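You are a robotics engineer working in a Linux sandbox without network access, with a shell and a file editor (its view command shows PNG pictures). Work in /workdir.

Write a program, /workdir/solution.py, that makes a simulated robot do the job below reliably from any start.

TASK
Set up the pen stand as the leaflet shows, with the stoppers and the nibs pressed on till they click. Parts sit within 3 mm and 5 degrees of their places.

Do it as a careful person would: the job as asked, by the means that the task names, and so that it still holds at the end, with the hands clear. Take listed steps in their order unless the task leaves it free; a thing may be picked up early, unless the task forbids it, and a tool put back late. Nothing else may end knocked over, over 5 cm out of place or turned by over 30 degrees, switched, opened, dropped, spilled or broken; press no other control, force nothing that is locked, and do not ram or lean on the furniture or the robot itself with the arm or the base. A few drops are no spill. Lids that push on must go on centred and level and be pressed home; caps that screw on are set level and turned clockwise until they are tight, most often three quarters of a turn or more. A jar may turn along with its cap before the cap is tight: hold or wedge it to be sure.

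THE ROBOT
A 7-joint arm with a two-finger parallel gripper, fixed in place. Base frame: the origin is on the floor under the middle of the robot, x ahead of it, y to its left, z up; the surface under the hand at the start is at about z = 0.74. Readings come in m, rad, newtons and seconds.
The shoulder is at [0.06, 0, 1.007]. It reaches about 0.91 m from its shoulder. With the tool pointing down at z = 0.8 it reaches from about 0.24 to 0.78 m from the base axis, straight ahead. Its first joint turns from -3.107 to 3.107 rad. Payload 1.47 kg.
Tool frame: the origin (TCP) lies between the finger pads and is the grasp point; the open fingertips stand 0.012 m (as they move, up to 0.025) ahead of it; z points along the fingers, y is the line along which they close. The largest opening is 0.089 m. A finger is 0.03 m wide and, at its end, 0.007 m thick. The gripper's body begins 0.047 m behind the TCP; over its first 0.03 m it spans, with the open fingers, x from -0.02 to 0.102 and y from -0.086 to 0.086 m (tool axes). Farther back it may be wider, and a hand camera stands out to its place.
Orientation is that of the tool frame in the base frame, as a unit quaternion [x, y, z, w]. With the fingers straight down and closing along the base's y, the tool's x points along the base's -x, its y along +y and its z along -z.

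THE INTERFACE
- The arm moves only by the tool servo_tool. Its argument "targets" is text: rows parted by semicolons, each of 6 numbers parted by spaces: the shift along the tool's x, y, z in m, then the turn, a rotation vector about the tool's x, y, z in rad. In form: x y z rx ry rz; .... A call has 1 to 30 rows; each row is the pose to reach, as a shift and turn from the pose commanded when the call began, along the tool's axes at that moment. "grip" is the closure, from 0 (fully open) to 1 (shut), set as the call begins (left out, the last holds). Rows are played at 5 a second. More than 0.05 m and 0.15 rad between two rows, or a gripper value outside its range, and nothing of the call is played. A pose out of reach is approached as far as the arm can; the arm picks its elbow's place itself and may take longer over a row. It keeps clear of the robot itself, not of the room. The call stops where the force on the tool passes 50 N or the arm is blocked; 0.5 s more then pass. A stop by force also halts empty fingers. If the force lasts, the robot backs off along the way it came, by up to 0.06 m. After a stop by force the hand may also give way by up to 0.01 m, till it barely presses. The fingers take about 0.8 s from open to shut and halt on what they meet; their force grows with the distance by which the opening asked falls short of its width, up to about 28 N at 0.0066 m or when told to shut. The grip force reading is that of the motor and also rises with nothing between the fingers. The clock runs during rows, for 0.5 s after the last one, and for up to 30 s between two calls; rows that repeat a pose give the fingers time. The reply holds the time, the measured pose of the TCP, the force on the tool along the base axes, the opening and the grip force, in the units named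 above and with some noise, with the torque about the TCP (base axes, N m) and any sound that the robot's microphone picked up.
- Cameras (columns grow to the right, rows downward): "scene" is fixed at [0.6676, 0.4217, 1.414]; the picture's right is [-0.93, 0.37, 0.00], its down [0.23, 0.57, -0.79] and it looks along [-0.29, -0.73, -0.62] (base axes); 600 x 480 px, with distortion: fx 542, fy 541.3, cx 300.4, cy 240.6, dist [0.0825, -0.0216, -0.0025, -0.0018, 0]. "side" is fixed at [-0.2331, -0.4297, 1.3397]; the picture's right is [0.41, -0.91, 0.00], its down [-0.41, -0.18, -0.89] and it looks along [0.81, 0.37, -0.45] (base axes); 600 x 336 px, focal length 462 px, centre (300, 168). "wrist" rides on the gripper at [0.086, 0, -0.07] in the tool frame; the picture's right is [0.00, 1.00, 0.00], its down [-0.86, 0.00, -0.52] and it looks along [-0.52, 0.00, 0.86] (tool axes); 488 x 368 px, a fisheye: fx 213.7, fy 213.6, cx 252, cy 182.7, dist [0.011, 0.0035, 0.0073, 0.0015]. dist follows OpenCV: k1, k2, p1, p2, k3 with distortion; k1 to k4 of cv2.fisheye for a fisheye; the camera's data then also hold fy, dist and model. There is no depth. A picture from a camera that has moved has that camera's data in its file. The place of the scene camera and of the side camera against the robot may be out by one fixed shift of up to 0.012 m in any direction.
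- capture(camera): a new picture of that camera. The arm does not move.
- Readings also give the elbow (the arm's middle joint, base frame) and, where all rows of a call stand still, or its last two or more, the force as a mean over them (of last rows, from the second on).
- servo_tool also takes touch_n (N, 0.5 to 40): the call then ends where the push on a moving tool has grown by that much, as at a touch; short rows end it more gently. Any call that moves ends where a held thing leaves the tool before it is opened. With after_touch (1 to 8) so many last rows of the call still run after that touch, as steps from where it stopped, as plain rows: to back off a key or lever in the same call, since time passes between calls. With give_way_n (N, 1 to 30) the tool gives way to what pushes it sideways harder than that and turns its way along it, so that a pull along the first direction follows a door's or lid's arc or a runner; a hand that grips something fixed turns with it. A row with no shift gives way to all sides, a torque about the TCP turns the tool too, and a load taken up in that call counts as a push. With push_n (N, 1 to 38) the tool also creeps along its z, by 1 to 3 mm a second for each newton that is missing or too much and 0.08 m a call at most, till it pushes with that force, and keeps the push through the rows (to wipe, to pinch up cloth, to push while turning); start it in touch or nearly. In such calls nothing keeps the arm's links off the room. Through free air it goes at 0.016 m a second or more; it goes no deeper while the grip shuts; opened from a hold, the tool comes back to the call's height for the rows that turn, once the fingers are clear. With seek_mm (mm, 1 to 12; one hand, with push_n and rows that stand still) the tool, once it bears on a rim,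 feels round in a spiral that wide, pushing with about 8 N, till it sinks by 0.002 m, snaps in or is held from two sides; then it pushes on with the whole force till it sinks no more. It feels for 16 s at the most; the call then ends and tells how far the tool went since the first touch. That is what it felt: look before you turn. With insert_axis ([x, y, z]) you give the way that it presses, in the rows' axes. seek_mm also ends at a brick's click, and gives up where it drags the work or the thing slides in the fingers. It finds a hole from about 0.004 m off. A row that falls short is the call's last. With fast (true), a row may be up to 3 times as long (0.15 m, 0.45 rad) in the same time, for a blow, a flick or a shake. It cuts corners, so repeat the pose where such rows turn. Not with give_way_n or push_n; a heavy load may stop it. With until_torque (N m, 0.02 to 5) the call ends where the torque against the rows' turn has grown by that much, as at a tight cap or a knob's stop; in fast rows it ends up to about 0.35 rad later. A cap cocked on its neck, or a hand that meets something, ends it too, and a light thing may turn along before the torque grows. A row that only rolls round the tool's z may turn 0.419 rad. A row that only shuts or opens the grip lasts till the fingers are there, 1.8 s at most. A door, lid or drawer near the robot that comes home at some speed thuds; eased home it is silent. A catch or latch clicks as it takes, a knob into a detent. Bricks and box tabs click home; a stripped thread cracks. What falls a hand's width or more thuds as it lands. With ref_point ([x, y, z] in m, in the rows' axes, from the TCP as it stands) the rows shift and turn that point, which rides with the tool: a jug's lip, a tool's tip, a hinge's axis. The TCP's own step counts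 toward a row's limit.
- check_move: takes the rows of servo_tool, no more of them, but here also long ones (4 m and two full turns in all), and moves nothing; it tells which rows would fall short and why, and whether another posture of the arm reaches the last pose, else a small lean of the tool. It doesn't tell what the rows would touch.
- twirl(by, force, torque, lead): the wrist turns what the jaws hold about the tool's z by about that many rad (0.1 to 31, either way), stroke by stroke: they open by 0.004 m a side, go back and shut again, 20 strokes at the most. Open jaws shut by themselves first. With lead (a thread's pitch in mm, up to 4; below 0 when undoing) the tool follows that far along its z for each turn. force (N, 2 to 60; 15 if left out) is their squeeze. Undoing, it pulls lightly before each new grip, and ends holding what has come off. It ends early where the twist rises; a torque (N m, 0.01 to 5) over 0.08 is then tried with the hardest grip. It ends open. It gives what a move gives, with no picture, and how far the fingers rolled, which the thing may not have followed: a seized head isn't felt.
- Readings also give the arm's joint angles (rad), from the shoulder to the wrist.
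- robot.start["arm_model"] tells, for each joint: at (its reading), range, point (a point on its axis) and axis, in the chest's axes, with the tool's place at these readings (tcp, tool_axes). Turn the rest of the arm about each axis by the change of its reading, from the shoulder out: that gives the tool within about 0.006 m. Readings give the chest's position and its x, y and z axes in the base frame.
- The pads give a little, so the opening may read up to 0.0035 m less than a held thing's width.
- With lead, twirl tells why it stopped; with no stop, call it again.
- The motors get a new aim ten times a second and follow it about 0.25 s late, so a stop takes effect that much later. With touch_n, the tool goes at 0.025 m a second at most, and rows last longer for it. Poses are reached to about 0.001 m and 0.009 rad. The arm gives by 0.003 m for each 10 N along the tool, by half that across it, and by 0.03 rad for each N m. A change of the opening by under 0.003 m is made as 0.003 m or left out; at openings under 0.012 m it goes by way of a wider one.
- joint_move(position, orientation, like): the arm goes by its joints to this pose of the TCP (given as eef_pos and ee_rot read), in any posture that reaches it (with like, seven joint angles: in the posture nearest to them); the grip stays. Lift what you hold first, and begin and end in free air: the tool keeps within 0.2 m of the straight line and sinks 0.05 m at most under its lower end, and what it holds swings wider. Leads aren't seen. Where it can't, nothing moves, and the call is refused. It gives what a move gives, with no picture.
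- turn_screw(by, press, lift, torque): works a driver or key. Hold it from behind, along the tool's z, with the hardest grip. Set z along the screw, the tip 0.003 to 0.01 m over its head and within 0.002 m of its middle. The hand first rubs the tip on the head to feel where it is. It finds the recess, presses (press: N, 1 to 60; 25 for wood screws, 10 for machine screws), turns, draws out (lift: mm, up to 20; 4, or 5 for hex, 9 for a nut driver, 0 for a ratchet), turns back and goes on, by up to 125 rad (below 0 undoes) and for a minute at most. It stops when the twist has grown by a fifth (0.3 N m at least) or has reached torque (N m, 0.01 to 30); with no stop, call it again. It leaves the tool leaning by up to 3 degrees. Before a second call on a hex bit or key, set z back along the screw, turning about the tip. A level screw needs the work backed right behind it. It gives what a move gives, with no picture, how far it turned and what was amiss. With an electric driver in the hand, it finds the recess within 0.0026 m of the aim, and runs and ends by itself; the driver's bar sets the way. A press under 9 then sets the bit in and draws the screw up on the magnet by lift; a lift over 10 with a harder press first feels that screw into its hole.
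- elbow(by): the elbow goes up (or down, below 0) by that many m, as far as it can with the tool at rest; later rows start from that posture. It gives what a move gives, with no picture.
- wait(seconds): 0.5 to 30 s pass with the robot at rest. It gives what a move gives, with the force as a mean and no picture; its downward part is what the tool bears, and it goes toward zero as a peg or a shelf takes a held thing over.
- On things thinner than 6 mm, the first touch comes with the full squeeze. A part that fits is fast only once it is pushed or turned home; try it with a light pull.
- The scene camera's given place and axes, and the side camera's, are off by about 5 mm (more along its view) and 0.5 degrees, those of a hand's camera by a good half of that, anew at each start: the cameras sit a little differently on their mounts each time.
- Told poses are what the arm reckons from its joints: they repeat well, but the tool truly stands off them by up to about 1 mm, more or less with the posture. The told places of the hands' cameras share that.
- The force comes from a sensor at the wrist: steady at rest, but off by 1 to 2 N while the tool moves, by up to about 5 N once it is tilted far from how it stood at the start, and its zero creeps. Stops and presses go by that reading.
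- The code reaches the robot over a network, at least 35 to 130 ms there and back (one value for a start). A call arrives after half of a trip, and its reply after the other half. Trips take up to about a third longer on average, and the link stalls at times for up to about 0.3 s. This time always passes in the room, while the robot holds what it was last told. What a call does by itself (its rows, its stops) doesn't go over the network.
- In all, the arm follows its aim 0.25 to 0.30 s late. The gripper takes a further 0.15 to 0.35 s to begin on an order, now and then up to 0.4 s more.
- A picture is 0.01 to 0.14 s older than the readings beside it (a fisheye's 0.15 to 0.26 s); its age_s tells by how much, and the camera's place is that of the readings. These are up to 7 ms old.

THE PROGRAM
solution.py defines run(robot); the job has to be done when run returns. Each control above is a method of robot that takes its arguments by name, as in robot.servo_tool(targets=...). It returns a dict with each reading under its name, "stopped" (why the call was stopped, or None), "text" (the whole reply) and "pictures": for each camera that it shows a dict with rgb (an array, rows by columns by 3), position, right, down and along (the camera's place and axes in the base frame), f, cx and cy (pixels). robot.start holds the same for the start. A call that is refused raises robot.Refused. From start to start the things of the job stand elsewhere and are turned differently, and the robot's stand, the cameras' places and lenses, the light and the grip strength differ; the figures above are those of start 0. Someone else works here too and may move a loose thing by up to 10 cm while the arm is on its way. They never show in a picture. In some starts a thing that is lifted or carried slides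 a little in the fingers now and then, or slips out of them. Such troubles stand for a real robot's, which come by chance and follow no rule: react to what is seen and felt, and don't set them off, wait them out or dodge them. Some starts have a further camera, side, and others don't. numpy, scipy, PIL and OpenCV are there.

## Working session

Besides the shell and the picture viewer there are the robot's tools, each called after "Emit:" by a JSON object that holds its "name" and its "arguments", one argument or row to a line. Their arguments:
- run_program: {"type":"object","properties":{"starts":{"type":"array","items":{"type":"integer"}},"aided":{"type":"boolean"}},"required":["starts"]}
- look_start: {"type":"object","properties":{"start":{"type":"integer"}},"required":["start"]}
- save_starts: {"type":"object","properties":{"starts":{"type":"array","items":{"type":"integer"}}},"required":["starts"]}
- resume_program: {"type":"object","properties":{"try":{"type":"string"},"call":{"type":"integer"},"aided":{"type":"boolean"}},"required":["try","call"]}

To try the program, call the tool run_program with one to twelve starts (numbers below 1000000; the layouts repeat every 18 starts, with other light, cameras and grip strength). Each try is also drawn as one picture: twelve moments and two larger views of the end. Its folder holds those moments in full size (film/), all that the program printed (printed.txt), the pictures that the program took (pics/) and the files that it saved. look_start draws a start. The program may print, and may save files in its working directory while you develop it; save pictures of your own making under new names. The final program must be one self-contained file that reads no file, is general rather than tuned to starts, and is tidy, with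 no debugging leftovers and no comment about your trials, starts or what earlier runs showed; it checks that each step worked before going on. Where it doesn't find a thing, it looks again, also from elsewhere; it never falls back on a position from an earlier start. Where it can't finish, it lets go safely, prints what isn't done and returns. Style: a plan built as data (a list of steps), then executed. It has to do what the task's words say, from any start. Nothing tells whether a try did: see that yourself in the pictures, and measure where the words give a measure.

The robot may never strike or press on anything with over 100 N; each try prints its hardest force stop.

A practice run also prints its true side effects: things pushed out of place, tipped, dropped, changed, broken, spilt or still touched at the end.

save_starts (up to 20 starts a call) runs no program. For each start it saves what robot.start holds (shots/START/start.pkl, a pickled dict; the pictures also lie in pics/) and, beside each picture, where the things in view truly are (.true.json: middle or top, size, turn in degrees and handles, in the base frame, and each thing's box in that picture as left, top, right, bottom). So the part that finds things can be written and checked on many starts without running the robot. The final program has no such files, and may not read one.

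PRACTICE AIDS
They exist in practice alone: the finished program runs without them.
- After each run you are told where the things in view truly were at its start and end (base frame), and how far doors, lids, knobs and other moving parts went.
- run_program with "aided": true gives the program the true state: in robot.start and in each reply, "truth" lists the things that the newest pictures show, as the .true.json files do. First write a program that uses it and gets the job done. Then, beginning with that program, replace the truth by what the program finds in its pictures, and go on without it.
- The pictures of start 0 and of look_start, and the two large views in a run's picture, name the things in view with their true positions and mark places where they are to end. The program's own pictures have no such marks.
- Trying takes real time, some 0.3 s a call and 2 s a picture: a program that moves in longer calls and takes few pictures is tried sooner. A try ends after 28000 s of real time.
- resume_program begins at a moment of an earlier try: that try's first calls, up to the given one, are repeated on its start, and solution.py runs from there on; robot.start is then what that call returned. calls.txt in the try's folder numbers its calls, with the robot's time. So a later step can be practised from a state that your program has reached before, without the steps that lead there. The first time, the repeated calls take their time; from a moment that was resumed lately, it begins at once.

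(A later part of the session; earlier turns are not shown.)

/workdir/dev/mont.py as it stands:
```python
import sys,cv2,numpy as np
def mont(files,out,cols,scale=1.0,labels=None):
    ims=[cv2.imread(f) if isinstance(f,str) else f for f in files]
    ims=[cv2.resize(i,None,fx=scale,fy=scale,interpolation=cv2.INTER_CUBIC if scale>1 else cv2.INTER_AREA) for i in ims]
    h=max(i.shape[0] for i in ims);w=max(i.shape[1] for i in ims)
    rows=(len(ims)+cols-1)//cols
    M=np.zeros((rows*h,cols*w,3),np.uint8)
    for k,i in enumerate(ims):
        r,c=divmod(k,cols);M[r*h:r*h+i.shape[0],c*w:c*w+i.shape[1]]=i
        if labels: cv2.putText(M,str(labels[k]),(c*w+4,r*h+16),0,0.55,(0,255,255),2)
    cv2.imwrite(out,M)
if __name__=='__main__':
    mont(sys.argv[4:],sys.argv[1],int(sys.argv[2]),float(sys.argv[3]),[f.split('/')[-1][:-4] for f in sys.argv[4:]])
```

```bash
cd /workdir && cat src/30_arm.py src/40_plan.py
```

```text
# ------------------------------------------------------------------- the arm

SHOULDER = np.array([0.06, 0, 1.007])
UPPER_ARM, FOREARM, FOREARM_DROOP = 0.2977, 0.3512, 12.75 * DEG
WRIST_BACK, WRIST_ASIDE = 0.2468, 0.076
ROLL_LIMIT = 2.85
CAMERA = Pose((0.086, 0, -0.0695), np.stack([Y, turn(-31.1 * DEG * Y) @ -X, turn(-31.1 * DEG * Y) @ Z], 1))


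def posture(p, z):
    """The arm with its elbow up, for TCP places p and tool directions z (any number).

    Returns the elbow, the wrist centre, the direction from that towards the
    tool's axis, and how far inside its reach the arm is (below 0: outside).
    A straight wrist counts as out of reach, as the arm flips over there.
    """
    flange = p - WRIST_BACK * z
    wrist = flange - WRIST_ASIDE * unit((flange - SHOULDER) * (1, 1, 0))
    for _ in range(5):
        line = wrist - SHOULDER
        span, out = norm(line), unit(line * (1, 1, 0))
        lift = np.arcsin(line[..., 2] / span) + np.arccos(
            np.clip((span ** 2 + UPPER_ARM ** 2 - FOREARM ** 2) / (2 * span * UPPER_ARM), -1, 1))
        elbow = SHOULDER + UPPER_ARM * (np.cos(lift)[..., None] * out + np.sin(lift)[..., None] * Z)
        slope = np.arcsin(unit(wrist - elbow)[..., 2]) - FOREARM_DROOP
        forearm = np.cos(slope)[..., None] * out + np.sin(slope)[..., None] * Z
        outward = np.cross(z, np.cross(Z, out))
        bend = dot(forearm, outward)
        aside = unit(square_to(forearm, z) + outward * np.maximum(0.1 - bend, 0)[..., None])
        wrist = flange - WRIST_ASIDE * aside
    line = wrist - SHOULDER
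    kink = np.hypot(np.maximum(bend, 0), dot(z, np.cross(Z, out))) + 1.5 * np.minimum(bend, 0)
    slack = np.min([UPPER_ARM + FOREARM - 0.009 - norm(line), norm(line[..., :2]) - 0.15,
                    0.1 * (2.35 - angle(forearm, z)), 0.1 * (kink - 0.25)], 0)
    return elbow, wrist, aside, slack


def slack_of(poses):
    return posture(np.array([pose.p for pose in poses]), np.array([pose.axis for pose in poses]))[3]


def roll_of(p, R):
    """The last joint's angle for tool poses, and whether the arm reaches them."""
    _, _, aside, slack = posture(p, R[..., 2])
    roll = np.arctan2(-dot(aside, R[..., 1]), dot(aside, R[..., 0]))
    return roll, (slack > 0) & (np.abs(roll) < ROLL_LIMIT)


def tool_axes(p, z, roll):
    aside = posture(p, z)[2]
    x = np.cos(roll)[..., None] * aside + np.sin(roll)[..., None] * np.cross(z, aside)
    return np.stack([x, np.cross(z, x), z], -1)


def sweep(a, b, step=0.036, swing=0.11):
    """Tool poses from a to b on a straight line; the last joint never passes its stop."""
    rolls = [roll_of(e.p, e.R)[0] for e in (a, b)]
    count = int(max(norm(b.p - a.p) / step, (abs(rolls[1] - rolls[0]) + angle(a.axis, b.axis)) / swing)) + 1
    while True:
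        t = np.linspace(0, 1, count + 1)
        p, z = a.p + t[:, None] * (b.p - a.p), unit(a.axis + t[:, None] * (b.axis - a.axis))
        R = tool_axes(p, z, rolls[0] + t * (rolls[1] - rolls[0]))
        if norm(turn_of(R[:-1].transpose(0, 2, 1) @ R[1:])).max() < 1.15 * swing or count > 150:
            return [Pose(*e) for e in zip(p[1:], R[1:])]
        count += 1 + count // 4


def slide(a, b, step):
    """Tool poses from a to a nearby b."""
    by = turn_of(b.R @ a.R.T)
    count = int(max(norm(b.p - a.p) / step, norm(by) / 0.1)) + 1
    return [Pose(a.p + t * (b.p - a.p), turn(t * by) @ a.R) for t in np.linspace(0, 1, count + 1)[1:]]


class Arm:
    """The robot's controls, in terms of poses."""

    def __init__(self, robot):
        self.robot, self.camera = robot, Camera()
        self.sightings, self.sounds = [], []
        self.read(robot.start)

    def read(self, reply):
        self.tool = Pose(reply['eef_pos'], Rotation.from_quat(reply['ee_rot']).as_matrix())
        self.force, self.gap = np.array(reply['ft_force']), reply['finger_gap']
        self.elbow, self.joints, self.stopped = np.array(reply['elbow']), reply['joint angles'], reply['stopped']
        self.sounds += [line for line in reply['text'].splitlines() if line.startswith('heard')]

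    @property
    def touched(self):
        return 'changed by as much' in (self.stopped or '')

    @property
    def heard_click(self):
        return any(word in sound for sound in self.sounds for word in ('snap', 'click'))

    def follow(self, poses, rest=1, **options):
        """Play the poses; says whether all of them were played."""
        poses = poses + poses[-1:] * rest
        for k in range(0, len(poses), 30):
            rows = [self.tool.inverse() @ pose for pose in poses[k:k + 30]]
            text = '; '.join(' '.join(f'{v:.5f}' for v in (*row.p, *turn_of(row.R))) for row in rows)
            self.read(self.robot.servo_tool(targets=text, **options))
            left = self.tool.inverse() @ poses[k:k + 30][-1]
            if not self.stopped and (norm(left.p) > 9 * MM or norm(turn_of(left.R)) > 4 * DEG):
                self.stopped = 'it fell short of its aim'
            if self.stopped:
                return False
        return True

    def raise_elbow(self):
        """The elbow drifts aside and down as the hand rolls; the paths are planned with it up."""
        if norm(self.elbow - posture(self.tool.p, self.tool.axis)[0]) > 0.04:
            self.read(self.robot.elbow(by=0.2))

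    @property
    def flipped(self):
        return abs(self.joints[4]) > 2.3 or self.joints[5] < -0.3

    def unflip(self):
        """Rise, and go by the joints to the arm's usual posture."""
        self.follow(slide(self.tool, self.tool.shifted(max(1.03 - self.tool.p[2], 0) * Z), 0.02))
        bearing = heading(self.tool.p - SHOULDER)
        p = SHOULDER + turn(bearing * Z) @ (0.4, 0, 0.09)
        quaternion = Rotation.from_matrix(tool_axes(p, -Z, np.array(0))).as_quat()
        self.read(self.robot.joint_move(position=p.tolist(), orientation=quaternion.tolist(),
                                        like=[float(bearing), -0.19, 0, 1.9, 0, 1.43, 0]))

    def open_to(self, gap):
        self.follow([self.tool], rest=0, grip=float(np.clip(1 - gap / FULL_GAP, 0, 1)))

    def look(self):
        """A picture from the wrist, in the frame in which the TCP is told."""
        picture = self.robot.capture(camera='wrist')['pictures']['wrist']
        axes = Rotation.from_matrix(np.stack([picture[k] for k in ('right', 'down', 'along')], 1)).as_matrix()
        self.sightings.append((self.tool.R, picture['position'] - self.tool(CAMERA.p)))
        rows = np.vstack([np.hstack([R, np.eye(3)]) for R, _ in self.sightings])
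        apart = np.linalg.solve(rows.T @ rows + np.diag([0.5, 0.5, 0.5, 0.05, 0.05, 0.05]),
                                rows.T @ np.concatenate([d for _, d in self.sightings]))
        return View(picture, Pose(picture['position'] - apart[3:], axes), self.camera, self.tool, self.gap)


# ------------------------------------------------------- choosing grasps and paths

# Where a part may be gripped: from and to which height, its width there, how far the fingertips may
# reach past the middle of that stretch, best first (all in mm), and whether it is taken by its two ends.
Grip = namedtuple('Grip', 'low high width depths ends', defaults=[False])
KNOB, FERRULE = Grip(17.2, 26.4, 14.8, (8.5, 6, 3.5, 11.5)), Grip(104.3, 120.6, 12.2, (10, 7, 4.5, 3, 2))
GRIPS = {'inkwell': (Grip(17.4, 31, 41.6, (7, 4.5, 2, 10)), Grip(0, 33, 33, (8, 5.5, 3, 11), True)),
         'stopper': (KNOB, Grip(7, 10.2, 29.2, (7, 4.5, 2, 10))),
         'black holder': (FERRULE,), 'red holder': (FERRULE,), 'nib': (Grip(6, 18, 8, (4.5, 2.8, 2, 1.2, 7.5)),)}
PRESS_GRIPS = {'stopper': (KNOB,), 'nib': (Grip(21, 31, 7.6, (5.5, 3, 8.5)),)}
Hold = namedtuple('Hold', 'cost pose width')
Transfer = namedtuple('Transfer', 'cost hold pick place goal')
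PLAY = 12 * MM
LIFT = 45 * MM
SPINS = turn(np.arange(0, 360, 5)[:, None] * DEG * Z)


@lru_cache(maxsize=None)
def hand_points(*gaps):
    """Points on the hand at these openings, in the tool frame, and the room that each of them is to keep."""
    groups = [(box.skin(8 * MM), 4 * MM) for box in PALM[:1] + FITTINGS] + [(PALM[1].skin(14 * MM), 6 * MM)]
    for gap in gaps:
        boxes = fingers(gap)
        groups += [(box.skin(5.5 * MM), 0) for box in boxes[:4]] + [(box.skin(9 * MM), 2 * MM) for box in boxes[4:]]
    return np.vstack([points for points, _ in groups]), np.concatenate([np.full(len(p), room) for p, room in groups])


def clearance(tools, gaps, things, load=None):
    """For each tool pose, how near the hand, the arm and the points of a load come to the table or a thing."""
    points, room = hand_points(*(round(gap, 3) for gap in gaps))
    if load is not None:
        points, room = np.vstack([points, load]), np.r_[room, np.zeros(len(load))]
    p, R = np.array([tool.p for tool in tools]), np.array([tool.R for tool in tools])
    elbow, wrist, _, _ = posture(p, R[..., 2])
    links = np.stack([p - WRIST_BACK * R[..., 2], wrist, 0.7 * wrist + 0.3 * elbow, 0.4 * wrist + 0.6 * elbow], 1)
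    points = np.concatenate([points @ R.transpose(0, 2, 1) + p[:, None], links], 1)
    room = np.r_[room, [0.065] * 4]
    gaps = points[..., 2] - TABLE_Z
    for thing in things:
        near = norm(points - thing.middle) < thing.radius + room + 0.02
        if near.any():
            gaps[near] = np.minimum(gaps[near], thing.distance(points[near]) - 4 * MM * (thing.kind == 'leaflet'))
    return np.minimum((gaps - room).min(1), 0.02)


@lru_cache(maxsize=None)
def holds_of(kind, grips):
    """The ways to hold a part; a hold's pose is that of the part in the tool frame."""
    part, holds = Thing(kind, Pose()), []
    for rank, grip in enumerate(grips):
        width = grip.width * MM
        tip, stretch = tip_of(width), np.linspace(grip.low, grip.high, 9)[:, None] * MM * Z
        turns = [turn(pitch * DEG * Y) @ np.diag([1, -1, -1]) for pitch in range(-162, 163, 6)]
        for R in [turn(side * 90 * DEG * X) for side in (-1, 1)] if grip.ends else turns:
            for aside, depth in grid((0, -5, 5, -10, 10), grip.depths):
                pose = Pose(np.array([aside * MM, 0, tip - depth * MM]) - stretch[4] @ R, R.T)
                x, _, z = pose(stretch).T
                covered = np.mean((np.abs(x) < 13.5 * MM) & (z < tip - 1 * MM))
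                if covered > 0.45 and part.distance(pose.local(hand_points(width + 2 * MM)[0])).min() > 0.6 * MM:
                    cost = abs(aside) / 12 + abs(depth - grip.depths[0]) / 8 + 3 * (1 - covered) + 2 * rank
                    holds.append(Hold(cost, pose, width))
    return holds


def lean_cost(lean):
    return lean / (25 * DEG) + (lean / (36 * DEG)) ** 3


def ranked(holds, *poses):
    """The holds, best first, each with the least that it can cost with the part at these poses."""
    pitches = np.array([angle(hold.pose.axis, -Z) for hold in holds])
    least = np.array([hold.cost for hold in holds]) + sum(lean_cost(np.abs(pose.tilt - pitches)) for pose in poses)
    return [(least[k], holds[k]) for k in np.argsort(least)]


class Leg:
    """The tool poses that put a hold on a part at a pose, one for each spin about its axis, with their costs."""

    def __init__(self, pose, hold, things):
        self.things, self.gaps, self.known = things, (hold.width, hold.width + PLAY), {}
        back = hold.pose.inverse()
        self.p, self.R = pose(SPINS @ back.p), pose.R @ SPINS @ back.R
        lean, slant = angle(self.R[..., 2], -Z), np.abs(self.R[:, 2, 1])
        k = (self.p[:, 2] + (self.R[:, 2] @ hand_corners(hold.width).T).min(1) > TABLE_Z) & (slant < 0.6) & (lean < 93 * DEG)
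        self.costs = np.full(len(SPINS), np.inf)
        if k.any():
            self.costs[k] = (strain(self.p[k], self.R[k]) + strain(self.p[k] + LIFT * Z, self.R[k])
                             + lean_cost(lean[k]) + 10 * slant[k])

    def tool(self, k):
        return Pose(self.p[k], self.R[k])

    def crowding(self, k):
        if k not in self.known:
            room = clearance([self.tool(k)], self.gaps, self.things)[0]
            if room > 0.5 * MM:
                room = min(room, *clearance([self.tool(k).shifted(up * LIFT * Z) for up in (0.4, 1)], self.gaps, self.things))
            self.known[k] = 3 * max(0, 1 - room / (6 * MM)) ** 2 if room > 0.5 * MM else np.inf
        return self.known[k]


@lru_cache(maxsize=None)
def hand_corners(gap):
    return np.vstack([box.skin(1) for box in fingers(gap) + PALM + FITTINGS])


def strain(p, R):
    """A cost that grows towards the limits of the arm, and is infinite beyond them."""
    roll, able = roll_of(p, R)
    slack = posture(p, R[..., 2])[3]
    cost = 0.03 * np.abs(roll) + np.clip((np.abs(roll) - 2.5) / 0.35, 0, 1) ** 2 + np.clip(1 - slack / 0.03, 0, 1) ** 2
    return np.where(able, cost, np.inf)


def cheapest(legs, extra=0.0, limit=np.inf):
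    """The spin that suits all these legs best: its cost and its index."""
    costs, best, covered = sum(leg.costs for leg in legs) + extra, (limit, None), set()
    for k in np.argsort(costs):
        if costs[k] + 0.1 >= best[0]:
            break
        if k not in covered:
            cost = costs[k] + sum(leg.crowding(k) for leg in legs)
            best = (cost, k) if cost < best[0] else best
            covered.update(range(k - 2, k + 3) if np.isfinite(cost) else ())
    return best


def plan_transfer(part, goals, things, keep_facing=False):
    """The best way to take a part to one of the goals (cost, pose), or None."""
    best, impatience = Transfer(np.inf, *[None] * 4), 0
    for least, hold in ranked(holds_of(part.kind, GRIPS[part.kind]), part.pose, goals[0][1]) if goals else ():
        impatience += 0.04 * bool(best.hold)
        if least + goals[0][0] + impatience >= best.cost:
            break
        pick = Leg(part.pose, hold, things)
        places = [(cost, goal, Leg(goal, hold, things)) for cost, goal in goals] if np.isfinite(pick.costs).any() else []
        places = [entry for entry in places if np.isfinite(entry[2].costs).any()]
        pick_cost, i = cheapest([pick], hold.cost, best.cost) if places else (np.inf, None)
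        for goal_cost, goal, place in places if i is not None else ():
            cost, j = cheapest([place], pick_cost + goal_cost + 5 * keep_facing, best.cost)
            if j is not None:
                best = Transfer(cost, hold, pick.tool(i), place.tool(j), goal)
            cost, j = cheapest([pick, place], hold.cost + goal_cost, best.cost) if keep_facing else (0, None)
            if j is not None:
                best = Transfer(cost, hold, pick.tool(j), place.tool(j), goal)
    return best if best.hold else None


def plan_press(part, things):
    """A hold for pressing a part that sits in its place, and the tool's pose for it. A nib is taken by its blade's edges."""
    best = Transfer(np.inf, *[None] * 4)
    for least, hold in ranked(holds_of(part.kind, PRESS_GRIPS[part.kind]), part.pose):
        if least >= best.cost:
            break
        leg = Leg(part.pose, hold, things)
        askew = 1 - np.abs(leg.R[..., 1] @ part.pose.R[:, 0])
        cost, k = cheapest([leg], hold.cost + 12 * askew * (part.kind == 'nib'), best.cost)
        if k is not None:
            best = Transfer(cost, hold, leg.tool(k), leg.tool(k), part.pose)
    return best if best.hold else None


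def free_places(scene, part, tilt, count=4):
    """Goals (cost, pose) for putting a part down at a tilt, with room round it and within easy reach."""
    things = scene.without(part)
    points = grid(np.arange(0.3, 0.7, 0.015), scene.get('board').pose.p[1] + np.arange(-0.3, 0.3, 0.015), [TABLE_Z])
    floors = floor_at(points[:, None] + np.vstack([0 * Z, ring_of(10)]) * (part.radius + 5 * MM), things)
    points[:, 2] = floors[:, 0]
    room = np.min([t.distance(points + 20 * MM * Z) for t in things if t.kind != 'board'], 0) - part.radius
    costs = (3 * np.clip(1 - room / 0.06, 0, 1) ** 2 + 8 * np.abs(norm(points[:, :2]) - 0.5) + 2 * norm(points - part.middle)
             + 0.5 * (points[:, 2] == TABLE_Z))
    costs[(np.ptp(floors, axis=1) > 1 * MM) | (points[:, 2] > TABLE_Z + 15 * MM) | (room < 8 * MM)
          | (within(scene.table, points) < part.radius + 0.04)] = np.inf
    goals = []
    for _ in range(count):
        k = costs.argmin()
        if np.isfinite(costs[k]):
            for swing in (0, -0.8, 0.8, -1.6, 1.6) if tilt else (0,):
                pose = resting(part.kind, points[k], tilt * DEG, heading(points[k]) + swing, points[k, 2]).pose
                goals.append((costs[k] + 0.3 * abs(swing), pose))
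        costs[norm(points - points[k]) < 0.05] = np.inf
    return goals


def route(a, b, gap, things, load=None):
    """Tool poses from a to b that the arm reaches and that keep clear of the things; as low as that allows."""
    need = min(0.012, *(clearance([a, b], [gap], things, load) - 1 * MM))
    slack = min(0, *slack_of([a, b])) - 4 * MM
    for rise, inward, upright in grid((0, 0.025, 0.05, 0.08, 0.12, 0.17, 0.23), (0, 0.07), (0, 1)):
        stops = [a]
        for end in (a, b):
            p = np.r_[end.p[:2] - inward * unit(end.p[:2]), max(a.p[2], b.p[2]) + rise]
            stops.append(Pose(p, tool_axes(p, -Z if upright else end.axis, roll_of(end.p, end.R)[0])))
        legs = [(c, d) for c, d in zip(stops, stops[1:] + [b]) if norm(d.p - c.p) + norm(turn_of(c.R.T @ d.R)) > 1e-3]
        fine = [b] + [pose for leg in legs for pose in sweep(*leg, step=0.012, swing=0.07)]
        if slack_of(fine).min() > slack and clearance(fine, [gap], things, load).min() >= need:
            return [pose for leg in legs for pose in (*sweep(*leg), leg[1])] or [b]
    raise Trouble('there is no clear way for the hand')
```

```bash
cd /workdir && cat src/50_job.py; cat dev/logwrap.py dev/lib.py
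```

```text
# ------------------------------------------------------------------- the job

# How each part goes in: the depth from first touch to home and the miss that it forgives (mm),
# the push that counts as a touch, and the most that it is pressed with till it clicks (N).
Fitting = namedtuple('Fitting', 'depth catch touch press')
FITS = {'inkwell': Fitting(14, 1.6, 5, 0), 'stopper': Fitting(7, 1.1, 5, 33), 'black holder': Fitting(34, 2.5, 4, 0),
        'red holder': Fitting(34, 2.5, 4, 0), 'nib': Fitting(8.4, 1.3, 2, 22)}
AWKWARD = 14
LOOKOUTS = [(0.45, 0.1, 1.07), (0.45, -0.15, 1.07), (0.42, 0.33, 1.07), (0.58, 0.1, 1.07)]
ROUNDS = [[(0, -0.06, -2.4), (0, 0.06, -0.8), (0, -0.06, 0.8), (0, 0.06, 2.4)],
          [(-0.1, -0.17, 0), (0.08, -0.15, 1.6), (0.08, 0.15, -1.6), (-0.1, 0.17, 2.7)]]
HONEYCOMB = sorted(((i + j % 2 / 2, 0.87 * j) for i, j in grid(np.arange(-2, 3), np.arange(-2, 3))),
                   key=lambda q: np.hypot(q[0], 1.1 * q[1]))[:13]


class Worker:
    """Carries out the steps of a plan."""

    def __init__(self, robot, plan):
        self.arm, self.plan = Arm(robot), plan
        self.scene, self.fresh = None, False
        self.part, self.hold, self.lay = None, None, False
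        self.tried, self.pressed, self.refuted = set(), set(), []

    # Moving

    def obstacles(self):
        return self.scene.things if self.scene else []

    def load(self):
        return self.hold.pose(self.part.solids[0].skin(5 * MM)) if self.part else None

    def check_grip(self):
        if self.part and abs(self.arm.gap - self.hold.width) > max(4 * MM, 0.25 * self.hold.width):
            kind, self.part, self.fresh = self.part.kind, None, False
            raise Trouble(f'the {kind} is no longer between the fingers')

    def follow(self, poses, **options):
        """Move; a touch that was asked for ends the move and gives True, any other stop is trouble."""
        arrived = self.arm.follow(poses, **options)
        self.check_grip()
        if not arrived and not ('touch_n' in options and self.arm.touched):
            raise Trouble(f'the arm stopped: {self.arm.stopped}')
        return not arrived

    def move(self, pose, step=0.012, **options):
        return self.follow(slide(self.arm.tool, pose, step), **options)

    def settle(self, pose):
        for _ in range(3):
            self.move(pose)
            if norm((self.arm.tool.p - pose.p)[:2]) < 0.45 * MM:
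                break

    def travel(self, pose):
        if self.arm.flipped:
            self.arm.unflip()
        self.follow(route(self.arm.tool, pose, self.arm.gap, self.obstacles(), self.load()))
        self.arm.raise_elbow()

    def rise(self, by=LIFT):
        """Straight up, as far as the arm reaches."""
        poses = slide(self.arm.tool, self.arm.tool.shifted(by * Z), 0.01)
        self.follow([pose for pose, slack in zip(poses, slack_of(poses)) if slack > -6 * MM] or poses[:1])

    # Looking

    def look_from(self, place, roll):
        for rise, inward in grid((0, 0.03, 0.07, 0.12), (0, 0.05, 0.1)):
            p = np.array(place) + rise * Z - inward * unit([*place[:2], 0])
            pose = Pose(p, tool_axes(p, -Z, np.array(roll)))
            if roll_of(pose.p, pose.R)[1] and clearance([pose], [self.arm.gap], self.obstacles(), self.load())[0] > 0.018:
                self.travel(pose)
                return [self.arm.look()]
        return []

    def survey(self):
        """Look at the whole table from several sides, and from more of them while anything is missing."""
        views, board = [], None
        for place in LOOKOUTS:
            views += self.look_from(place, -2.7)
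            self.arm.camera.balance(views)
            board = find_board(views)
            if board:
                break
        if not board:
            raise Trouble('the board is not in sight')
        if not self.part:
            self.arm.open_to(FULL_GAP)
        for stations in ROUNDS:
            for x, y, roll in stations:
                views += self.look_from((board.pose.p[0] + x, board.pose.p[1] + y, 0.965), roll)
            try:
                self.scene = Scene(self.plan, views, self.part and self.part.kind, self.refuted, self.tried)
                self.fresh = True
                if self.scene.complete:
                    break
            except Trouble:
                if stations is ROUNDS[-1]:
                    raise

    def check_surroundings(self, view):
        """Anything that is plainly not where it was calls for a new survey."""
        for thing in self.scene.things:
            if thing.kind in ('base', 'inkwell', 'stopper', 'red holder'):
                suits, contrast, pixels = colour_check(thing, [view], self.scene.things + [self.part] * bool(self.part))
                if pixels > 250 and suits < 0.5 and contrast < 0.1:
                    raise Trouble(f'the {thing.kind} is not where it was')

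    def inspect_hold(self):
        """See how the part sits between the fingers now, unless it is too small for that; returns the picture."""
        view, tool = self.arm.look(), self.arm.tool
        self.part.pose = tool @ self.hold.pose
        pads = tool.shifted(tool.axis * (tip_of(self.arm.gap) - 7 * MM))
        swings = self.lay and self.part.kind != 'stopper'
        if self.part.kind != 'nib' and follow_slide(self.part, view, self.scene.things, pads, swings):
            self.hold = self.hold._replace(pose=tool.inverse() @ self.part.pose)
        self.part.pose = tool @ self.hold.pose
        return view

    def inspect_carrier(self, step, views):
        """Fit the base, and then, from its place on the base, the thing that the held part goes on."""
        base, carrier = self.scene.placed['base'], self.scene.placed[step.on]
        others, before = self.scene.things + [self.part], base.pose
        sure = refit(base, views, others, ([3 * MM, 3 * MM, 1e-5, 1e-4, 1e-4, 0.01], np.eye(3)), (), SHORT_REACHES)
        if sure < 0.45:
            base.pose = before
        if carrier is not base:
            carrier.pose = self.scene.seat(next(s for s in self.plan if s.name == step.on))
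            sure = confirm(carrier, views, others, seated=True)
        if sure < SURE:
            raise Trouble(f'the {step.on} is not where it was')

    # Handling

    def take(self, part, transfer, lift=True):
        hold, spin = transfer.hold, part.pose.inverse() @ transfer.pick
        self.arm.open_to(hold.width + PLAY)
        self.travel(transfer.pick.shifted(LIFT * Z))
        view = self.arm.look()
        before, seated = part.pose, part in self.scene.placed.values()
        if confirm(part, [view], self.scene.things, seated) < SURE:
            part.pose = before
            self.refuted.append(part.middle)
            raise Trouble(f'the {part.kind} is not where it was')
        self.check_surroundings(view)
        pick = Pose(part.pose.p, turn(between(before.axis, part.pose.axis) * (not part.standing)) @ before.R) @ spin
        self.settle(pick.shifted(25 * MM * Z))
        if self.move(pick, step=0.005, touch_n=4) and self.arm.tool.p[2] > pick.p[2] + 2.5 * MM:
            raise Trouble(f'the fingers met something over the {part.kind}')
        self.arm.open_to(0)
        pose = self.arm.tool.inverse() @ part.pose
        middle = pose(hold.pose.local((tip_of(hold.width) - 7 * MM) * Z)[2] * Z)
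        squared = hold.pose.axis if abs(hold.pose.axis[1]) > 0.5 else pose.axis * (1, 0, 1)
        level = Pose(middle * (1, 0, 1), turn(between(pose.axis, squared))) @ Pose(-middle)
        self.part, self.hold, self.lay = part, hold._replace(pose=level @ pose), not part.standing
        self.arm.sounds.clear()
        self.check_grip()
        if lift:
            self.scene.things.remove(part)
            self.rise()
            self.inspect_hold()

    def aim(self, goal, near):
        """The tool pose, about as `near`, that puts the held part at the goal; the part's spin is left free."""
        axis = (near @ self.hold.pose).axis
        R = turn(between(axis, goal.axis)) @ near.R
        return Pose(goal.p - R @ self.hold.pose.p, R)

    def release(self):
        """Open, withdraw, and return the part that was held."""
        part, self.part = self.part, None
        part.pose = self.arm.tool @ self.hold.pose
        self.arm.open_to(self.hold.width + PLAY)
        self.rise()
        return part

    def set_down(self, goal, near):
        self.travel(self.aim(goal, near).shifted(LIFT * Z))
        self.check_surroundings(self.inspect_hold())
        place = self.aim(goal, near)
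        self.move(place.shifted(22 * MM * Z))
        self.lower(place, 3)
        part = self.release()
        part.pose = Pose([*part.pose.p[:2], goal.p[2]], turn(between(part.pose.axis, goal.axis)) @ part.pose.R)
        sure = confirm(part, [self.arm.look()], self.scene.things)
        self.scene.things.append(part)
        if sure < SURE:
            raise Trouble(f'the {part.kind} did not stay as it was put down')

    def put_away(self):
        """Put the held part down on a free place, as nearly upright as the hold allows."""
        for tilt in resting_tilts(self.part.kind, 180):
            for _, goal in free_places(self.scene, self.part, tilt):
                leg = Leg(goal, self.hold, self.scene.things)
                _, k = cheapest([leg])
                if k is not None:
                    return self.set_down(goal, leg.tool(k))
        raise Trouble(f'there is no place to put the {self.part.kind} down')

    def lower(self, home, touch):
        """Go down towards a pose till something is touched; returns how far above it that is."""
        self.move(home.shifted(-6 * MM * Z), step=0.003, touch_n=touch)
        return self.arm.tool.p[2] - home.p[2]

    def line_up(self, step, near):
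        """Bring the held part over its place, looking on the way down; returns the tool's pose for its home."""
        fitting = FITS[step.kind]
        self.travel(self.aim(self.scene.seat(step), near).shifted(max(LIFT, (fitting.depth + 22) * MM) * Z))
        view = self.inspect_hold()
        self.inspect_carrier(step, [view])
        self.check_surroundings(view)
        self.move(self.aim(self.scene.seat(step), near).shifted((fitting.depth + 12) * MM * Z), 0.005, touch_n=fitting.touch)
        self.inspect_carrier(step, [view, self.inspect_hold()])
        return self.aim(self.scene.seat(step), near)

    def insert(self, step, home):
        """Lower the held part into its place, feeling round for it where it lands on the rim.

        The part may hang lower in the fingers than is known, so the highest touch is taken as the rim.
        """
        fitting = FITS[step.kind]
        sideways = unit(np.cross(home.R[:, 1], Z))
        rim, hover, touches = fitting.depth * MM, self.arm.tool.p[2] - home.p[2], []
        for along, across in HONEYCOMB:
            aim = home.shifted(1.4 * fitting.catch * MM * (along * sideways + across * np.cross(Z, sideways)))
            self.settle(aim.shifted(hover * Z))
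            touches.append((self.lower(aim, fitting.touch), aim))
            rim, (height, deepest) = max(rim, touches[-1][0]), min(touches, key=lambda touch: touch[0])
            if height < rim - 3 * MM and deepest is aim:
                break
            hover = rim + min(fitting.depth + 2, 10) * MM
            self.move(Pose([*self.arm.tool.p[:2], home.p[2] + hover], home.R))
            if height < rim - 3 * MM:
                self.settle(deepest.shifted(hover * Z))
                if self.lower(deepest, fitting.touch) < rim - 3 * MM:
                    break
        else:
            raise Trouble(f'the {step.kind} does not go into its place')
        for _ in range(2):
            if self.arm.tool.p[2] - home.p[2] > 3 * MM and not fitting.press:
                self.lower(Pose([*self.arm.tool.p[:2], home.p[2]], home.R), fitting.touch + 2)

    def press(self, step):
        """Press the held part straight down, a little harder each time, till it clicks, and ease off.

        Says whether it clicked or bore the whole push.
        """
        start, idle = self.arm.tool, self.arm.force[2]

        def nudge(down):
            self.move(Pose([*start.p[:2], self.arm.tool.p[2] - down], start.R))
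            return self.arm.force[2] - idle

        push = nudge(3 * MM)
        for _ in range(22):
            if self.arm.heard_click or push > FITS[step.kind].press or start.p[2] - self.arm.tool.p[2] > 7 * MM:
                break
            push = nudge(2 * MM)
        home = self.arm.heard_click or push > FITS[step.kind].press
        for _ in range(6):
            if push > 3:
                push = nudge(-min(0.4 * push, 5) * MM)
        return home

    # Steps

    def done(self, step):
        return step.name in self.scene.placed and (step.name in self.pressed or not FITS[step.kind].press)

    def choose(self, step):
        """A loose part for the step and what to do with it: into its place if it can go there, else nearer to upright."""
        seat = self.scene.seat(step)
        parts = sorted(self.scene.loose(step.kind), key=lambda part: (round(part.pose.tilt, 0), norm(part.pose.p - seat.p)))
        awkward = []
        for part in parts:
            things = self.scene.without(part)
            upright = part.pose.tilt < 10 * DEG
            if upright or step.kind in RACK:
                transfer = plan_transfer(part, [(0, seat)], things, keep_facing=upright and step.kind == 'nib')
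                if transfer:
                    return part, transfer, True
            for tilt in resting_tilts(part.kind, part.pose.tilt / DEG + 15):
                transfer = plan_transfer(part, free_places(self.scene, part, tilt), things)
                if transfer and transfer.cost < AWKWARD:
                    return part, transfer, False
                awkward += [(part, transfer, False)] if transfer else []
        if awkward:
            return awkward[0]
        raise Trouble(f'no {step.kind} can be reached' if parts else f'no {step.kind} is in sight')

    def seat_held(self, step, near):
        self.pressed.discard(step.name)
        self.insert(step, self.line_up(step, near))
        if FITS[step.kind].press and self.arm.tool.tilt > 140 * DEG:
            self.press(step)
        if self.arm.heard_click:
            self.pressed.add(step.name)
        elif FITS[step.kind].press:
            if norm(((self.arm.tool @ self.hold.pose).p - self.scene.seat(step).p)[:2]) > 4.5 * MM:
                raise Trouble(f'the {step.kind} has come down beside its place')
        self.tried.add(step.name)
        self.check_seated(step, self.release())

    def check_seated(self, step, part):
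        seat = self.scene.seat(step)
        part.pose = Pose(seat.p, turn(between(part.pose.axis, seat.axis)) @ part.pose.R)
        self.scene.placed.pop(step.name, None)
        self.scene.things = self.scene.without(part)
        if confirm(part, [self.arm.look()], self.scene.things, seated=True) < SURE or not self.scene.is_home(part, step):
            raise Trouble(f'the {step.name} is not seen in its place')
        self.scene.place(part, step)

    def advance(self, step):
        """Do the next thing that the step needs."""
        if self.part:
            leg = Leg(self.scene.seat(step), self.hold, self.scene.things)
            facing = np.where(np.arange(len(SPINS)) == 0, 0, 5 * (step.kind == 'nib'))
            _, k = cheapest([leg], facing)
            if k is None or self.part.kind != step.kind or step.name in self.scene.placed:
                return self.put_away()
            return self.seat_held(step, leg.tool(k))
        if step.name in self.scene.placed:
            part = self.scene.placed[step.name]
            transfer = plan_press(part, self.scene.without(part))
            if not transfer:
                raise Trouble(f'the {step.name} cannot be reached')
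            self.take(part, transfer, lift=False)
            if self.press(step):
                self.pressed.add(step.name)
            return self.check_seated(step, self.release())
        part, transfer, to_seat = self.choose(step)
        self.take(part, transfer)
        if not to_seat:
            self.set_down(transfer.goal, transfer.place)

    def recover(self):
        """After trouble: open an empty hand a little and lift the hand clear."""
        self.fresh = False
        try:
            if not self.part and self.arm.gap < 20 * MM:
                self.arm.open_to(20 * MM)
            self.rise()
        except Trouble as trouble:
            print(f'While backing off: {trouble}')

    def work(self):
        """Go through the plan in its order, and look it over at the end; returns the steps that are not done."""
        tries = dict.fromkeys(self.plan, 0)
        troubles, looked_over = 0, False
        while troubles < MOST_TROUBLES:
            try:
                if not self.fresh:
                    self.survey()
                    looked_over = True
                step = next((s for s in self.plan if s.on in self.scene.placed and not self.done(s) and tries[s] < MOST_TRIES), None)
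                if step:
                    tries[step] += 1
                    looked_over = False
                    self.advance(step)
                elif self.part:
                    self.put_away()
                elif looked_over:
                    break
                else:
                    self.fresh = False
            except (Trouble, self.arm.robot.Refused) as trouble:
                print(f'Looking again: {trouble}')
                troubles += 1
                self.recover()
        return [step for step in self.plan if not (self.scene and self.done(step))]

    def finish(self):
        """Leave nothing in the hand and the hand clear of the work."""
        try:
            if self.part:
                self.put_away()
            self.look_from(LOOKOUTS[0], -2.7)
        except (Trouble, self.arm.robot.Refused) as trouble:
            print(f'While withdrawing: {trouble}')


def resting_tilts(kind, most):
    """The tilts, up to `most`, at which a part can be put down."""
    return [tilt for tilt in REST_TILTS[kind] if tilt < min(most, 150)]


# A step puts a part of a kind on the base or on an earlier step's part, at a place (mm) in that one's frame.
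Step = namedtuple('Step', 'name kind on at')
MOST_TRIES, MOST_TROUBLES = 10, 14
PLAN = [
    Step('left inkwell', 'inkwell', 'base', (*WELLS[0], 10)),
    Step('right inkwell', 'inkwell', 'base', (*WELLS[1], 10)),
    Step('left stopper', 'stopper', 'left inkwell', (0, 0, 26)),
    Step('right stopper', 'stopper', 'right inkwell', (0, 0, 26)),
    Step('black holder', 'black holder', 'base', (*SOCKETS[0], 24)),
    Step('red holder', 'red holder', 'base', (*SOCKETS[1], 24)),
    Step('left nib', 'nib', 'black holder', (0, 0, 120.6)),
    Step('right nib', 'nib', 'red holder', (0, 0, 120.6)),
]


def run(robot):
    worker = Worker(robot, PLAN)
    undone = worker.work()
    worker.finish()
    print('Not done: ' + ', '.join(step.name for step in undone) if undone else 'The pen stand is set up.')


# ---- development logging (not part of the final program)
import pickle as _pk, time as _time, traceback as _tb
_LOG = []
_TR = open('trace.txt', 'w')
_ST = dict(n=0, depth=0, truth=None, tag='', t0=_time.time())
_KINDS = {'slate stand base': 'base', 'brown desk board': 'board', 'nib block': 'block', 'china inkwell': 'inkwell',
          'brass stopper': 'stopper', 'black pen holder': 'black holder', 'red pen holder': 'red holder', 'gilt nib': 'nib'}
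def _log(*a): print(' ' * _ST['depth'] + ' '.join(map(str, a)), file=_TR, flush=True)
def _v(p, k=1000, d=1): return '(' + ' '.join('%.*f' % (d, x * k) for x in p) + ')'
def _th(t):
    s = '%s@%s t%.1f h%.0f' % (t.kind, _v(t.middle), t.pose.tilt / DEG, heading(t.pose.R[:, 0] if t.standing else t.pose.axis) / DEG)
    tr = [u for u in _ST['truth'] or [] if _KINDS.get(u['name']) == t.kind]
    if tr and t.kind not in ('base', 'board'):
        u = min(tr, key=lambda u: norm(u['centre'] - t.middle))
        s += ' [err%s t%s y%.0f]' % (_v(t.middle - u['centre']), u['tilt'], u['yaw'])
    return s
class _Robot:
    def __init__(s, r): s._r, s.start, s.Refused = r, r.start, r.Refused
    def __getattr__(s, name):
        def call(**kw):
            _ST['n'] += 1
            o = getattr(s._r, name)(**kw)
            if name == 'capture':
                _ST['truth'] = o.get('truth')
                d = {k: v for k, v in o['pictures'][kw['camera']].items() if k != 'rgb'}
                a = _ST['arm']
                d.update(p=a.tool.p, R=a.tool.R, gap=a.gap, truth=o.get('truth'), cam=kw['camera'], tag=_ST['tag'], n=_ST['n'])
                _LOG.append(d); _log('#%d capture' % _ST['n'])
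            elif 'eef_pos' in o:
                R = Rotation.from_quat(o['ee_rot']).as_matrix()
                snd = [l for l in o['text'].splitlines() if l.startswith('heard')]
                _log('#%d t%.0f r%s %s %s lean%.0f j%s F%s gap%.1f gf%.0f %s %s' % (
                    _ST['n'], o['time'], kw['targets'].count(';') + 1 if 'targets' in kw else name, ' '.join('%s=%.3g' % e for e in kw.items() if isinstance(e[1], (int, float))),
                    _v(o['eef_pos']), angle(R[:, 2], -Z) / DEG, _v(np.array(o['joint angles'])[[2, 4, 5, 6]], 1, 1), _v(o['ft_force'], 1), o['finger_gap'] * 1000, o['gripper_force'],
                    (o['stopped'] or '')[:70], snd or ''))
            else:
                _log('#%d %s %s' % (_ST['n'], name, o['text'][:300]))
            return o
        return call
def _show(x):
    if isinstance(x, Thing): return _th(x)
    if isinstance(x, Pose): return _v(x.p) + 't%.0f' % (x.tilt / DEG)
    if isinstance(x, Step): return x.name
    if isinstance(x, Transfer): return 'T(cost %.1f pick %s place %s goal %s w%.1f)' % (x.cost, _show(x.pick), _show(x.place), _show(x.goal), x.hold.width * 1000)
    if isinstance(x, (float, np.floating)): return '%.3f' % x
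    if isinstance(x, (bool, np.bool_, str, int)): return str(x)
    if isinstance(x, tuple): return ' '.join(_show(e) for e in x)
    return ''
def _trace(name):
    f = getattr(Worker, name)
    def g(self, *a, **kw):
        _log('>', name, _show(a), 'cpu%.0f' % (_time.time() - _ST['t0'])); _ST['depth'] += 1; old = _ST['tag']; _ST['tag'] = name
        try:
            r = f(self, *a, **kw)
            if _show(r): _log('=', _show(r))
            if name == 'survey':
                _log('mount', _v(self.arm.camera.mount.p), _v(turn_of(self.arm.camera.mount.R), 1 / DEG, 2), 'placed', list(self.scene.placed), 'complete', self.scene.complete)
                for t in self.scene.things: _log(_th(t))
            if name in ('inspect_hold', 'take'): _log('hold', _v(self.hold.pose.p), _v(self.hold.pose.axis, 1, 3), _th(self.part))
            return r
        except Trouble as e:
            _log('! ', e); raise
        finally:
            _ST['depth'] -= 1; _ST['tag'] = old
    setattr(Worker, name, g)
for _n in vars(Worker).copy():
    if not _n.startswith('_') and _n not in ('obstacles', 'load', 'check_grip', 'follow', 'lower', 'move', 'settle', 'travel', 'rise', 'look_from', 'aim', 'done', 'work'):
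        _trace(_n)
_confirm, _refit, _check = confirm, refit, colour_check
def refit(thing, views, *a, **kw):
    before = thing.pose
    r = _refit(thing, views, *a, **kw)
    _ST['edges'] = r
    if len(views) == 1: _log('refit %.2f moved%s' % (r, _v(thing.pose.p - before.p)), _th(thing))
    return r
def colour_check(thing, views, *a):
    r = _check(thing, views, *a)
    if len(views) == 1 and (r[0] < 0.6 or _ST['tag'] != 'check_surroundings') and r[2]: _log('colour', thing.kind, '%.2f %.2f %d' % r)
    return r
def confirm(part, views, *a, **kw):
    r = _confirm(part, views, *a, **kw)
    _log('confirm %.2f' % r, '' if len(views) == 1 else 'e%.2f ' % _ST['edges'] + _th(part))
    return r
_run, _init = run, Arm.__init__
def _arm_init(self, robot):
    _ST['arm'] = self; _init(self, robot)
Arm.__init__ = _arm_init
def run(robot):
    try:
        _run(_Robot(robot))
    except Exception:
        _log(_tb.format_exc()); raise
    finally:
        a = _ST['arm']
        _pk.dump(dict(log=_LOG, mount=(a.camera.mount.p, a.camera.mount.R), tint=a.camera.tint), open('shots.pkl', 'wb'))
        _log('end cpu%.0f calls %d' % (_time.time() - _ST['t0'], _ST['n']))
import glob,sys,pickle,os
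sys.path.insert(0,'/workdir/dev')
for f in sorted(glob.glob('/workdir/src/*.py')): exec(compile(open(f).read(),f,'exec'))
from mont import mont
np.set_printoptions(precision=4,suppress=True,linewidth=170)
def truth_things(tr):
    out=[]
    for t in tr:
        n=t['name']; k={'slate stand base':'base','brown desk board':'board','nib block':'block','china inkwell':'inkwell','brass stopper':'stopper','black pen holder':'black holder','red pen holder':'red holder','gilt nib':'nib','leaflet':'leaflet'}.get(n)
        if not k: continue
        R=turn(Z*t['yaw']*DEG); p=np.array(t['centre'])-Z*t['size'][2]/2
        if k=='leaflet': p=p-R[:,1]*0.0925
        th=Thing(k,Pose(p,R)); th.truth=t; out.append(th)
    return out
def load_views(run,mount=None):
    L=pickle.load(open(f'/workdir/runs/{run}/log.pkl','rb')); L=[c for c in L if c.get('cam')=='wrist']
    cam=Camera(); cam.mount=mount[0] if mount else Pose()
    A=np.vstack([np.hstack([c['R'],np.eye(3)]) for c in L]); b=np.concatenate([c['position']-c['p'] for c in L])
    x=np.linalg.solve(A.T@A+np.diag([0,0,0,1,1,1])*0.04+1e-9*np.eye(6),A.T@b)
    V=[]
    for c in L:
        R=Rotation.from_matrix(np.stack([c['right'],c['down'],c['along']],1)).as_matrix()
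        v=View(c,Pose(c['position']-x[3:],R),cam,Pose(c['p'],c['R']),c['gap']); v.tag=c['tag']; v.truth=c['truth']; v.c=c; V.append(v)
    return V,x
def overlay(v,things,scale=2,box=None,others=()):
    im=cv2.resize(v.rgb[...,::-1].astype(np.uint8),None,fx=scale,fy=scale,interpolation=cv2.INTER_CUBIC)
    for t in things:
        P,T=v.visible_edges(t,[o for o in [*things,*others] if o is not t])
        for q in v.project(P): cv2.circle(im,tuple(np.round(((q+.5)*scale-.5)*8).astype(int)),6,(0,255,0) if t.kind not in('board',) else (255,0,255),-1,cv2.LINE_AA,3)
    if box is not None:
        c=(v.project(box[0])*scale).astype(int); h=box[1]*scale
        im=cv2.copyMakeBorder(im,h,h,h,h,0)[max(c[1],0):c[1]+2*h,max(c[0],0):c[0]+2*h]
    return im
def load_run(run):
    D=pickle.load(open(f'/workdir/runs/{run}/shots.pkl','rb')); L=D['log']
    cam=Camera(); cam.mount=Pose(*D['mount']); cam.tint=D['tint']
    A=np.vstack([np.hstack([c['R'],np.eye(3)]) for c in L]); b=np.concatenate([c['position']-Pose(c['p'],c['R'])(CAMERA.p) for c in L])
    x=np.linalg.solve(A.T@A+np.diag([.5,.5,.5,.05,.05,.05]),A.T@b); V={}
    import json; files=sorted(glob.glob(f'/workdir/runs/{run}/pics/*_wrist.png'),key=lambda f:int(f.split('/')[-1].split('_')[0]))[-len(L):]
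    class Lazy(dict):
        def __missing__(s,n):
            c=next(c for c in L if c['n']==n); f=files[[e['n'] for e in L].index(n)]; assert norm(np.array(json.load(open(f[:-3]+'json'))['position'])-c['position'])<1e-3; c['rgb']=cv2.imread(f)[...,::-1]
            R=Rotation.from_matrix(np.stack([c['right'],c['down'],c['along']],1)).as_matrix()
            v=View(c,Pose(c['position']-x[3:],R),cam,Pose(c['p'],c['R']),c['gap']); v.tag=c['tag']; v.truth=c['truth']; v.n=n; s[n]=v; return v
    V=Lazy(); V.log=L; V.cam=cam
    return V
```

```bash
cd /workdir && for s in 73 74 81 79 87; do echo "=== $s"; grep -n -E "confirm .* nib@" runs/020_start$s/trace.txt | head -12 | cut -c1-150; done
```

```text
=== 73
19: confirm 0.16 e0.54 nib@(697.2 30.5 799.0) t0.0 h90 [err(100.2 -0.5 -0.0) t0 y-90]
20: confirm 0.27 e0.66 nib@(647.9 29.4 799.0) t0.0 h90 [err(50.9 -1.6 0.0) t0 y-90]
23: confirm 0.36 e0.73 nib@(547.0 29.2 799.0) t0.0 h-91 [err(0.0 -1.8 0.0) t0 y-90]
24: confirm 0.33 e0.76 nib@(597.2 29.7 799.0) t0.0 h-89 [err(0.2 -1.3 -0.0) t0 y-90]
45: confirm 0.15 e0.52 nib@(697.1 29.5 799.0) t0.0 h90 [err(100.1 -1.5 -0.0) t0 y-90]
46: confirm 0.28 e0.62 nib@(647.2 29.4 799.0) t0.0 h90 [err(50.2 -1.6 0.0) t0 y-90]
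49: confirm 0.35 e0.67 nib@(546.6 29.3 799.0) t0.0 h-91 [err(-0.4 -1.7 0.0) t0 y-90]
50: confirm 0.41 e0.71 nib@(597.0 29.7 799.0) t0.0 h-90 [err(0.0 -1.3 -0.0) t0 y-90]
541: confirm 0.04 e0.32 nib@(628.4 87.6 913.6) t0.2 h-45 [err(31.4 56.6 114.6) t0 y-90]
542: confirm 0.02 e0.29 nib@(628.3 215.4 913.5) t0.8 h90 [err(31.3 184.4 114.5) t0 y-90]
543: confirm 0.03 e0.31 nib@(696.8 29.7 799.0) t0.0 h90 [err(99.8 -1.3 -0.0) t0 y-90]
544: confirm 0.01 e0.34 nib@(646.5 29.9 799.0) t0.0 h90 [err(49.5 -1.1 -0.0) t0 y-90]
=== 74
19: confirm 0.20 e0.61 nib@(685.4 171.1 799.0) t0.0 h91 [err(101.4 2.1 -0.0) t0 y-89]
20: confirm 0.32 e0.67 nib@(634.1 169.9 799.0) t0.0 h91 [err(50.1 0.9 0.0) t0 y-89]
23: confirm 0.13 e0.79 nib@(534.0 167.7 799.0) t0.0 h-89 [err(-0.0 -0.3 0.0) t0 y-89]
24: confirm 0.17 e0.81 nib@(584.1 168.9 799.0) t0.0 h-89 [err(0.1 -0.1 0.0) t0 y-89]
45: confirm 0.16 e0.60 nib@(685.1 170.8 799.0) t0.0 h91 [err(101.1 1.8 -0.0) t0 y-89]
46: confirm 0.23 e0.60 nib@(634.2 169.6 799.0) t0.0 h91 [err(50.2 0.6 0.0) t0 y-89]
49: confirm 0.15 e0.74 nib@(534.1 167.9 799.0) t0.0 h-89 [err(0.1 -0.1 0.0) t0 y-89]
50: confirm 0.21 e0.76 nib@(584.2 168.9 799.0) t0.0 h-90 [err(0.2 -0.1 0.0) t0 y-89]
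186: confirm 0.19 e0.57 nib@(685.4 170.4 799.0) t0.0 h91 [err(101.4 1.4 -0.0) t0 y-89]
187: confirm 0.36 e0.72 nib@(634.1 169.7 799.0) t0.0 h91 [err(50.1 0.7 0.0) t0 y-89]
190: confirm 0.14 e0.73 nib@(534.4 167.4 799.0) t0.0 h-89 [err(0.4 -0.6 0.0) t0 y-89]
191: confirm 0.15 e0.68 nib@(584.3 168.2 799.0) t0.0 h-89 [err(0.3 -0.8 0.0) t0 y-89]
=== 81
22: confirm 0.08 e0.53 nib@(703.7 4.3 799.0) t0.0 h92 [err(100.7 3.3 -0.0) t0 y-88]
23: confirm 0.19 e0.55 nib@(652.8 3.1 799.0) t0.0 h92 [err(49.8 2.1 0.0) t0 y-88]
26: confirm 0.17 e0.81 nib@(552.5 -0.2 799.0) t0.0 h-88 [err(-0.5 -0.2 0.0) t0 y-88]
27: confirm 0.21 e0.81 nib@(602.5 1.4 799.0) t0.0 h-88 [err(-0.5 0.4 -0.0) t0 y-88]
48: confirm 0.09 e0.58 nib@(704.0 3.8 799.0) t0.0 h92 [err(101.0 2.8 -0.0) t0 y-88]
49: confirm 0.15 e0.54 nib@(653.4 2.3 799.0) t0.0 h92 [err(50.4 1.3 -0.0) t0 y-88]
52: confirm 0.22 e0.72 nib@(552.6 0.1 799.1) t0.0 h-88 [err(-0.4 0.1 0.1) t0 y-88]
53: confirm 0.29 e0.80 nib@(602.8 1.4 799.0) t0.0 h-88 [err(-0.2 0.4 0.0) t0 y-88]
495: confirm 0.00 e0.27 nib@(717.5 83.9 913.8) t0.2 h91 [err(115.5 82.9 114.8) t0 y-88]
496: confirm 0.00 e0.24 nib@(587.8 81.6 913.7) t0.9 h-180 [err(-14.2 80.6 114.7) t0 y-88]
497: confirm 0.00 e0.38 nib@(701.6 5.1 799.0) t0.0 h92 [err(99.6 4.1 0.0) t0 y-88]
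498: confirm 0.00 e0.48 nib@(652.5 4.0 799.0) t0.0 h92 [err(50.5 3.0 0.0) t0 y-88]
=== 79
21: confirm 0.10 e0.65 nib@(698.8 215.7 799.0) t0.0 h98 [err(99.8 13.7 0.0) t0 y-82]
22: confirm 0.13 e0.62 nib@(648.5 209.0 799.0) t0.0 h98 [err(49.5 7.0 0.0) t0 y-82]
25: confirm 0.04 e0.68 nib@(549.1 195.4 799.0) t0.0 h-83 [err(-0.9 0.4 0.0) t0 y-82]
26: confirm 0.03 e0.65 nib@(598.9 201.6 799.0) t0.0 h-82 [err(-0.1 -0.4 0.0) t0 y-82]
33: confirm 0.80 e0.88 nib@(569.0 537.2 745.0) t74.8 h-168 [err(-30.0 335.2 -54.0) t0 y-82]
34: confirm 0.23 e0.70 nib@(692.1 553.1 743.4) t103.8 h4 [err(93.1 351.1 -55.6) t0 y-82]
35: confirm 1.00 e1.00 nib@(652.2 548.9 743.8) t89.9 h-171 [err(53.2 346.9 -55.2) t0 y-82]
36: confirm 0.77 e0.84 nib@(629.0 545.2 744.7) t75.5 h35 [err(30.0 343.2 -54.3) t0 y-82]
440: confirm 0.11 e0.60 nib@(699.0 216.4 799.0) t0.0 h98 [err(100.0 14.4 -0.0) t0 y-82]
441: confirm 0.19 e0.69 nib@(648.1 209.0 799.0) t0.0 h98 [err(49.1 7.0 0.0) t0 y-82]
444: confirm 0.08 e0.42 nib@(550.6 194.4 799.0) t0.0 h-82 [err(-14.4 -16.6 15.0) t90 y-34]
445: confirm 0.11 e0.60 nib@(599.1 201.5 799.0) t0.0 h-83 [err(0.1 -0.5 0.0) t0 y-82]
=== 87
19: confirm 0.16 e0.50 nib@(633.3 73.5 799.0) t0.0 h87 [err(101.3 -5.5 -0.0) t0 y-93]
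20: confirm 0.33 e0.62 nib@(582.9 76.0 799.0) t0.0 h87 [err(50.9 -3.0 -0.0) t0 y-93]
23: confirm 0.42 e0.79 nib@(482.5 81.3 799.0) t0.0 h-93 [err(0.5 -0.7 0.0) t0 y-93]
24: confirm 0.53 e0.81 nib@(532.4 78.6 799.0) t0.0 h-93 [err(0.4 -0.4 0.0) t0 y-93]
31: confirm 0.80 e0.92 nib@(680.1 407.7 744.5) t103.1 h174 [err(148.1 328.7 -54.5) t0 y-93]
32: confirm 0.76 e0.82 nib@(654.3 408.5 747.2) t81.7 h178 [err(122.3 329.5 -51.8) t0 y-93]
33: confirm 0.76 e0.82 nib@(577.7 412.5 747.5) t81.6 h179 [err(45.7 333.5 -51.5) t0 y-93]
465: confirm 0.02 e0.40 nib@(629.3 284.8 913.5) t1.0 h-93 [err(97.3 205.8 114.5) t0 y-93]
466: confirm 0.04 e0.37 nib@(619.6 155.8 913.4) t0.5 h-93 [err(87.6 76.8 114.4) t0 y-93]
467: confirm 0.02 e0.38 nib@(631.6 73.1 799.0) t0.0 h87 [err(99.6 -5.9 -0.0) t0 y-93]
468: confirm 0.00 e0.35 nib@(581.3 75.8 799.0) t0.0 h87 [err(49.3 -3.2 -0.0) t0 y-93]
469: confirm 0.06 e0.55 nib@(483.4 84.8 799.0) t0.0 h-93 [err(-16.6 -11.2 15.0) t90 y-41]
```

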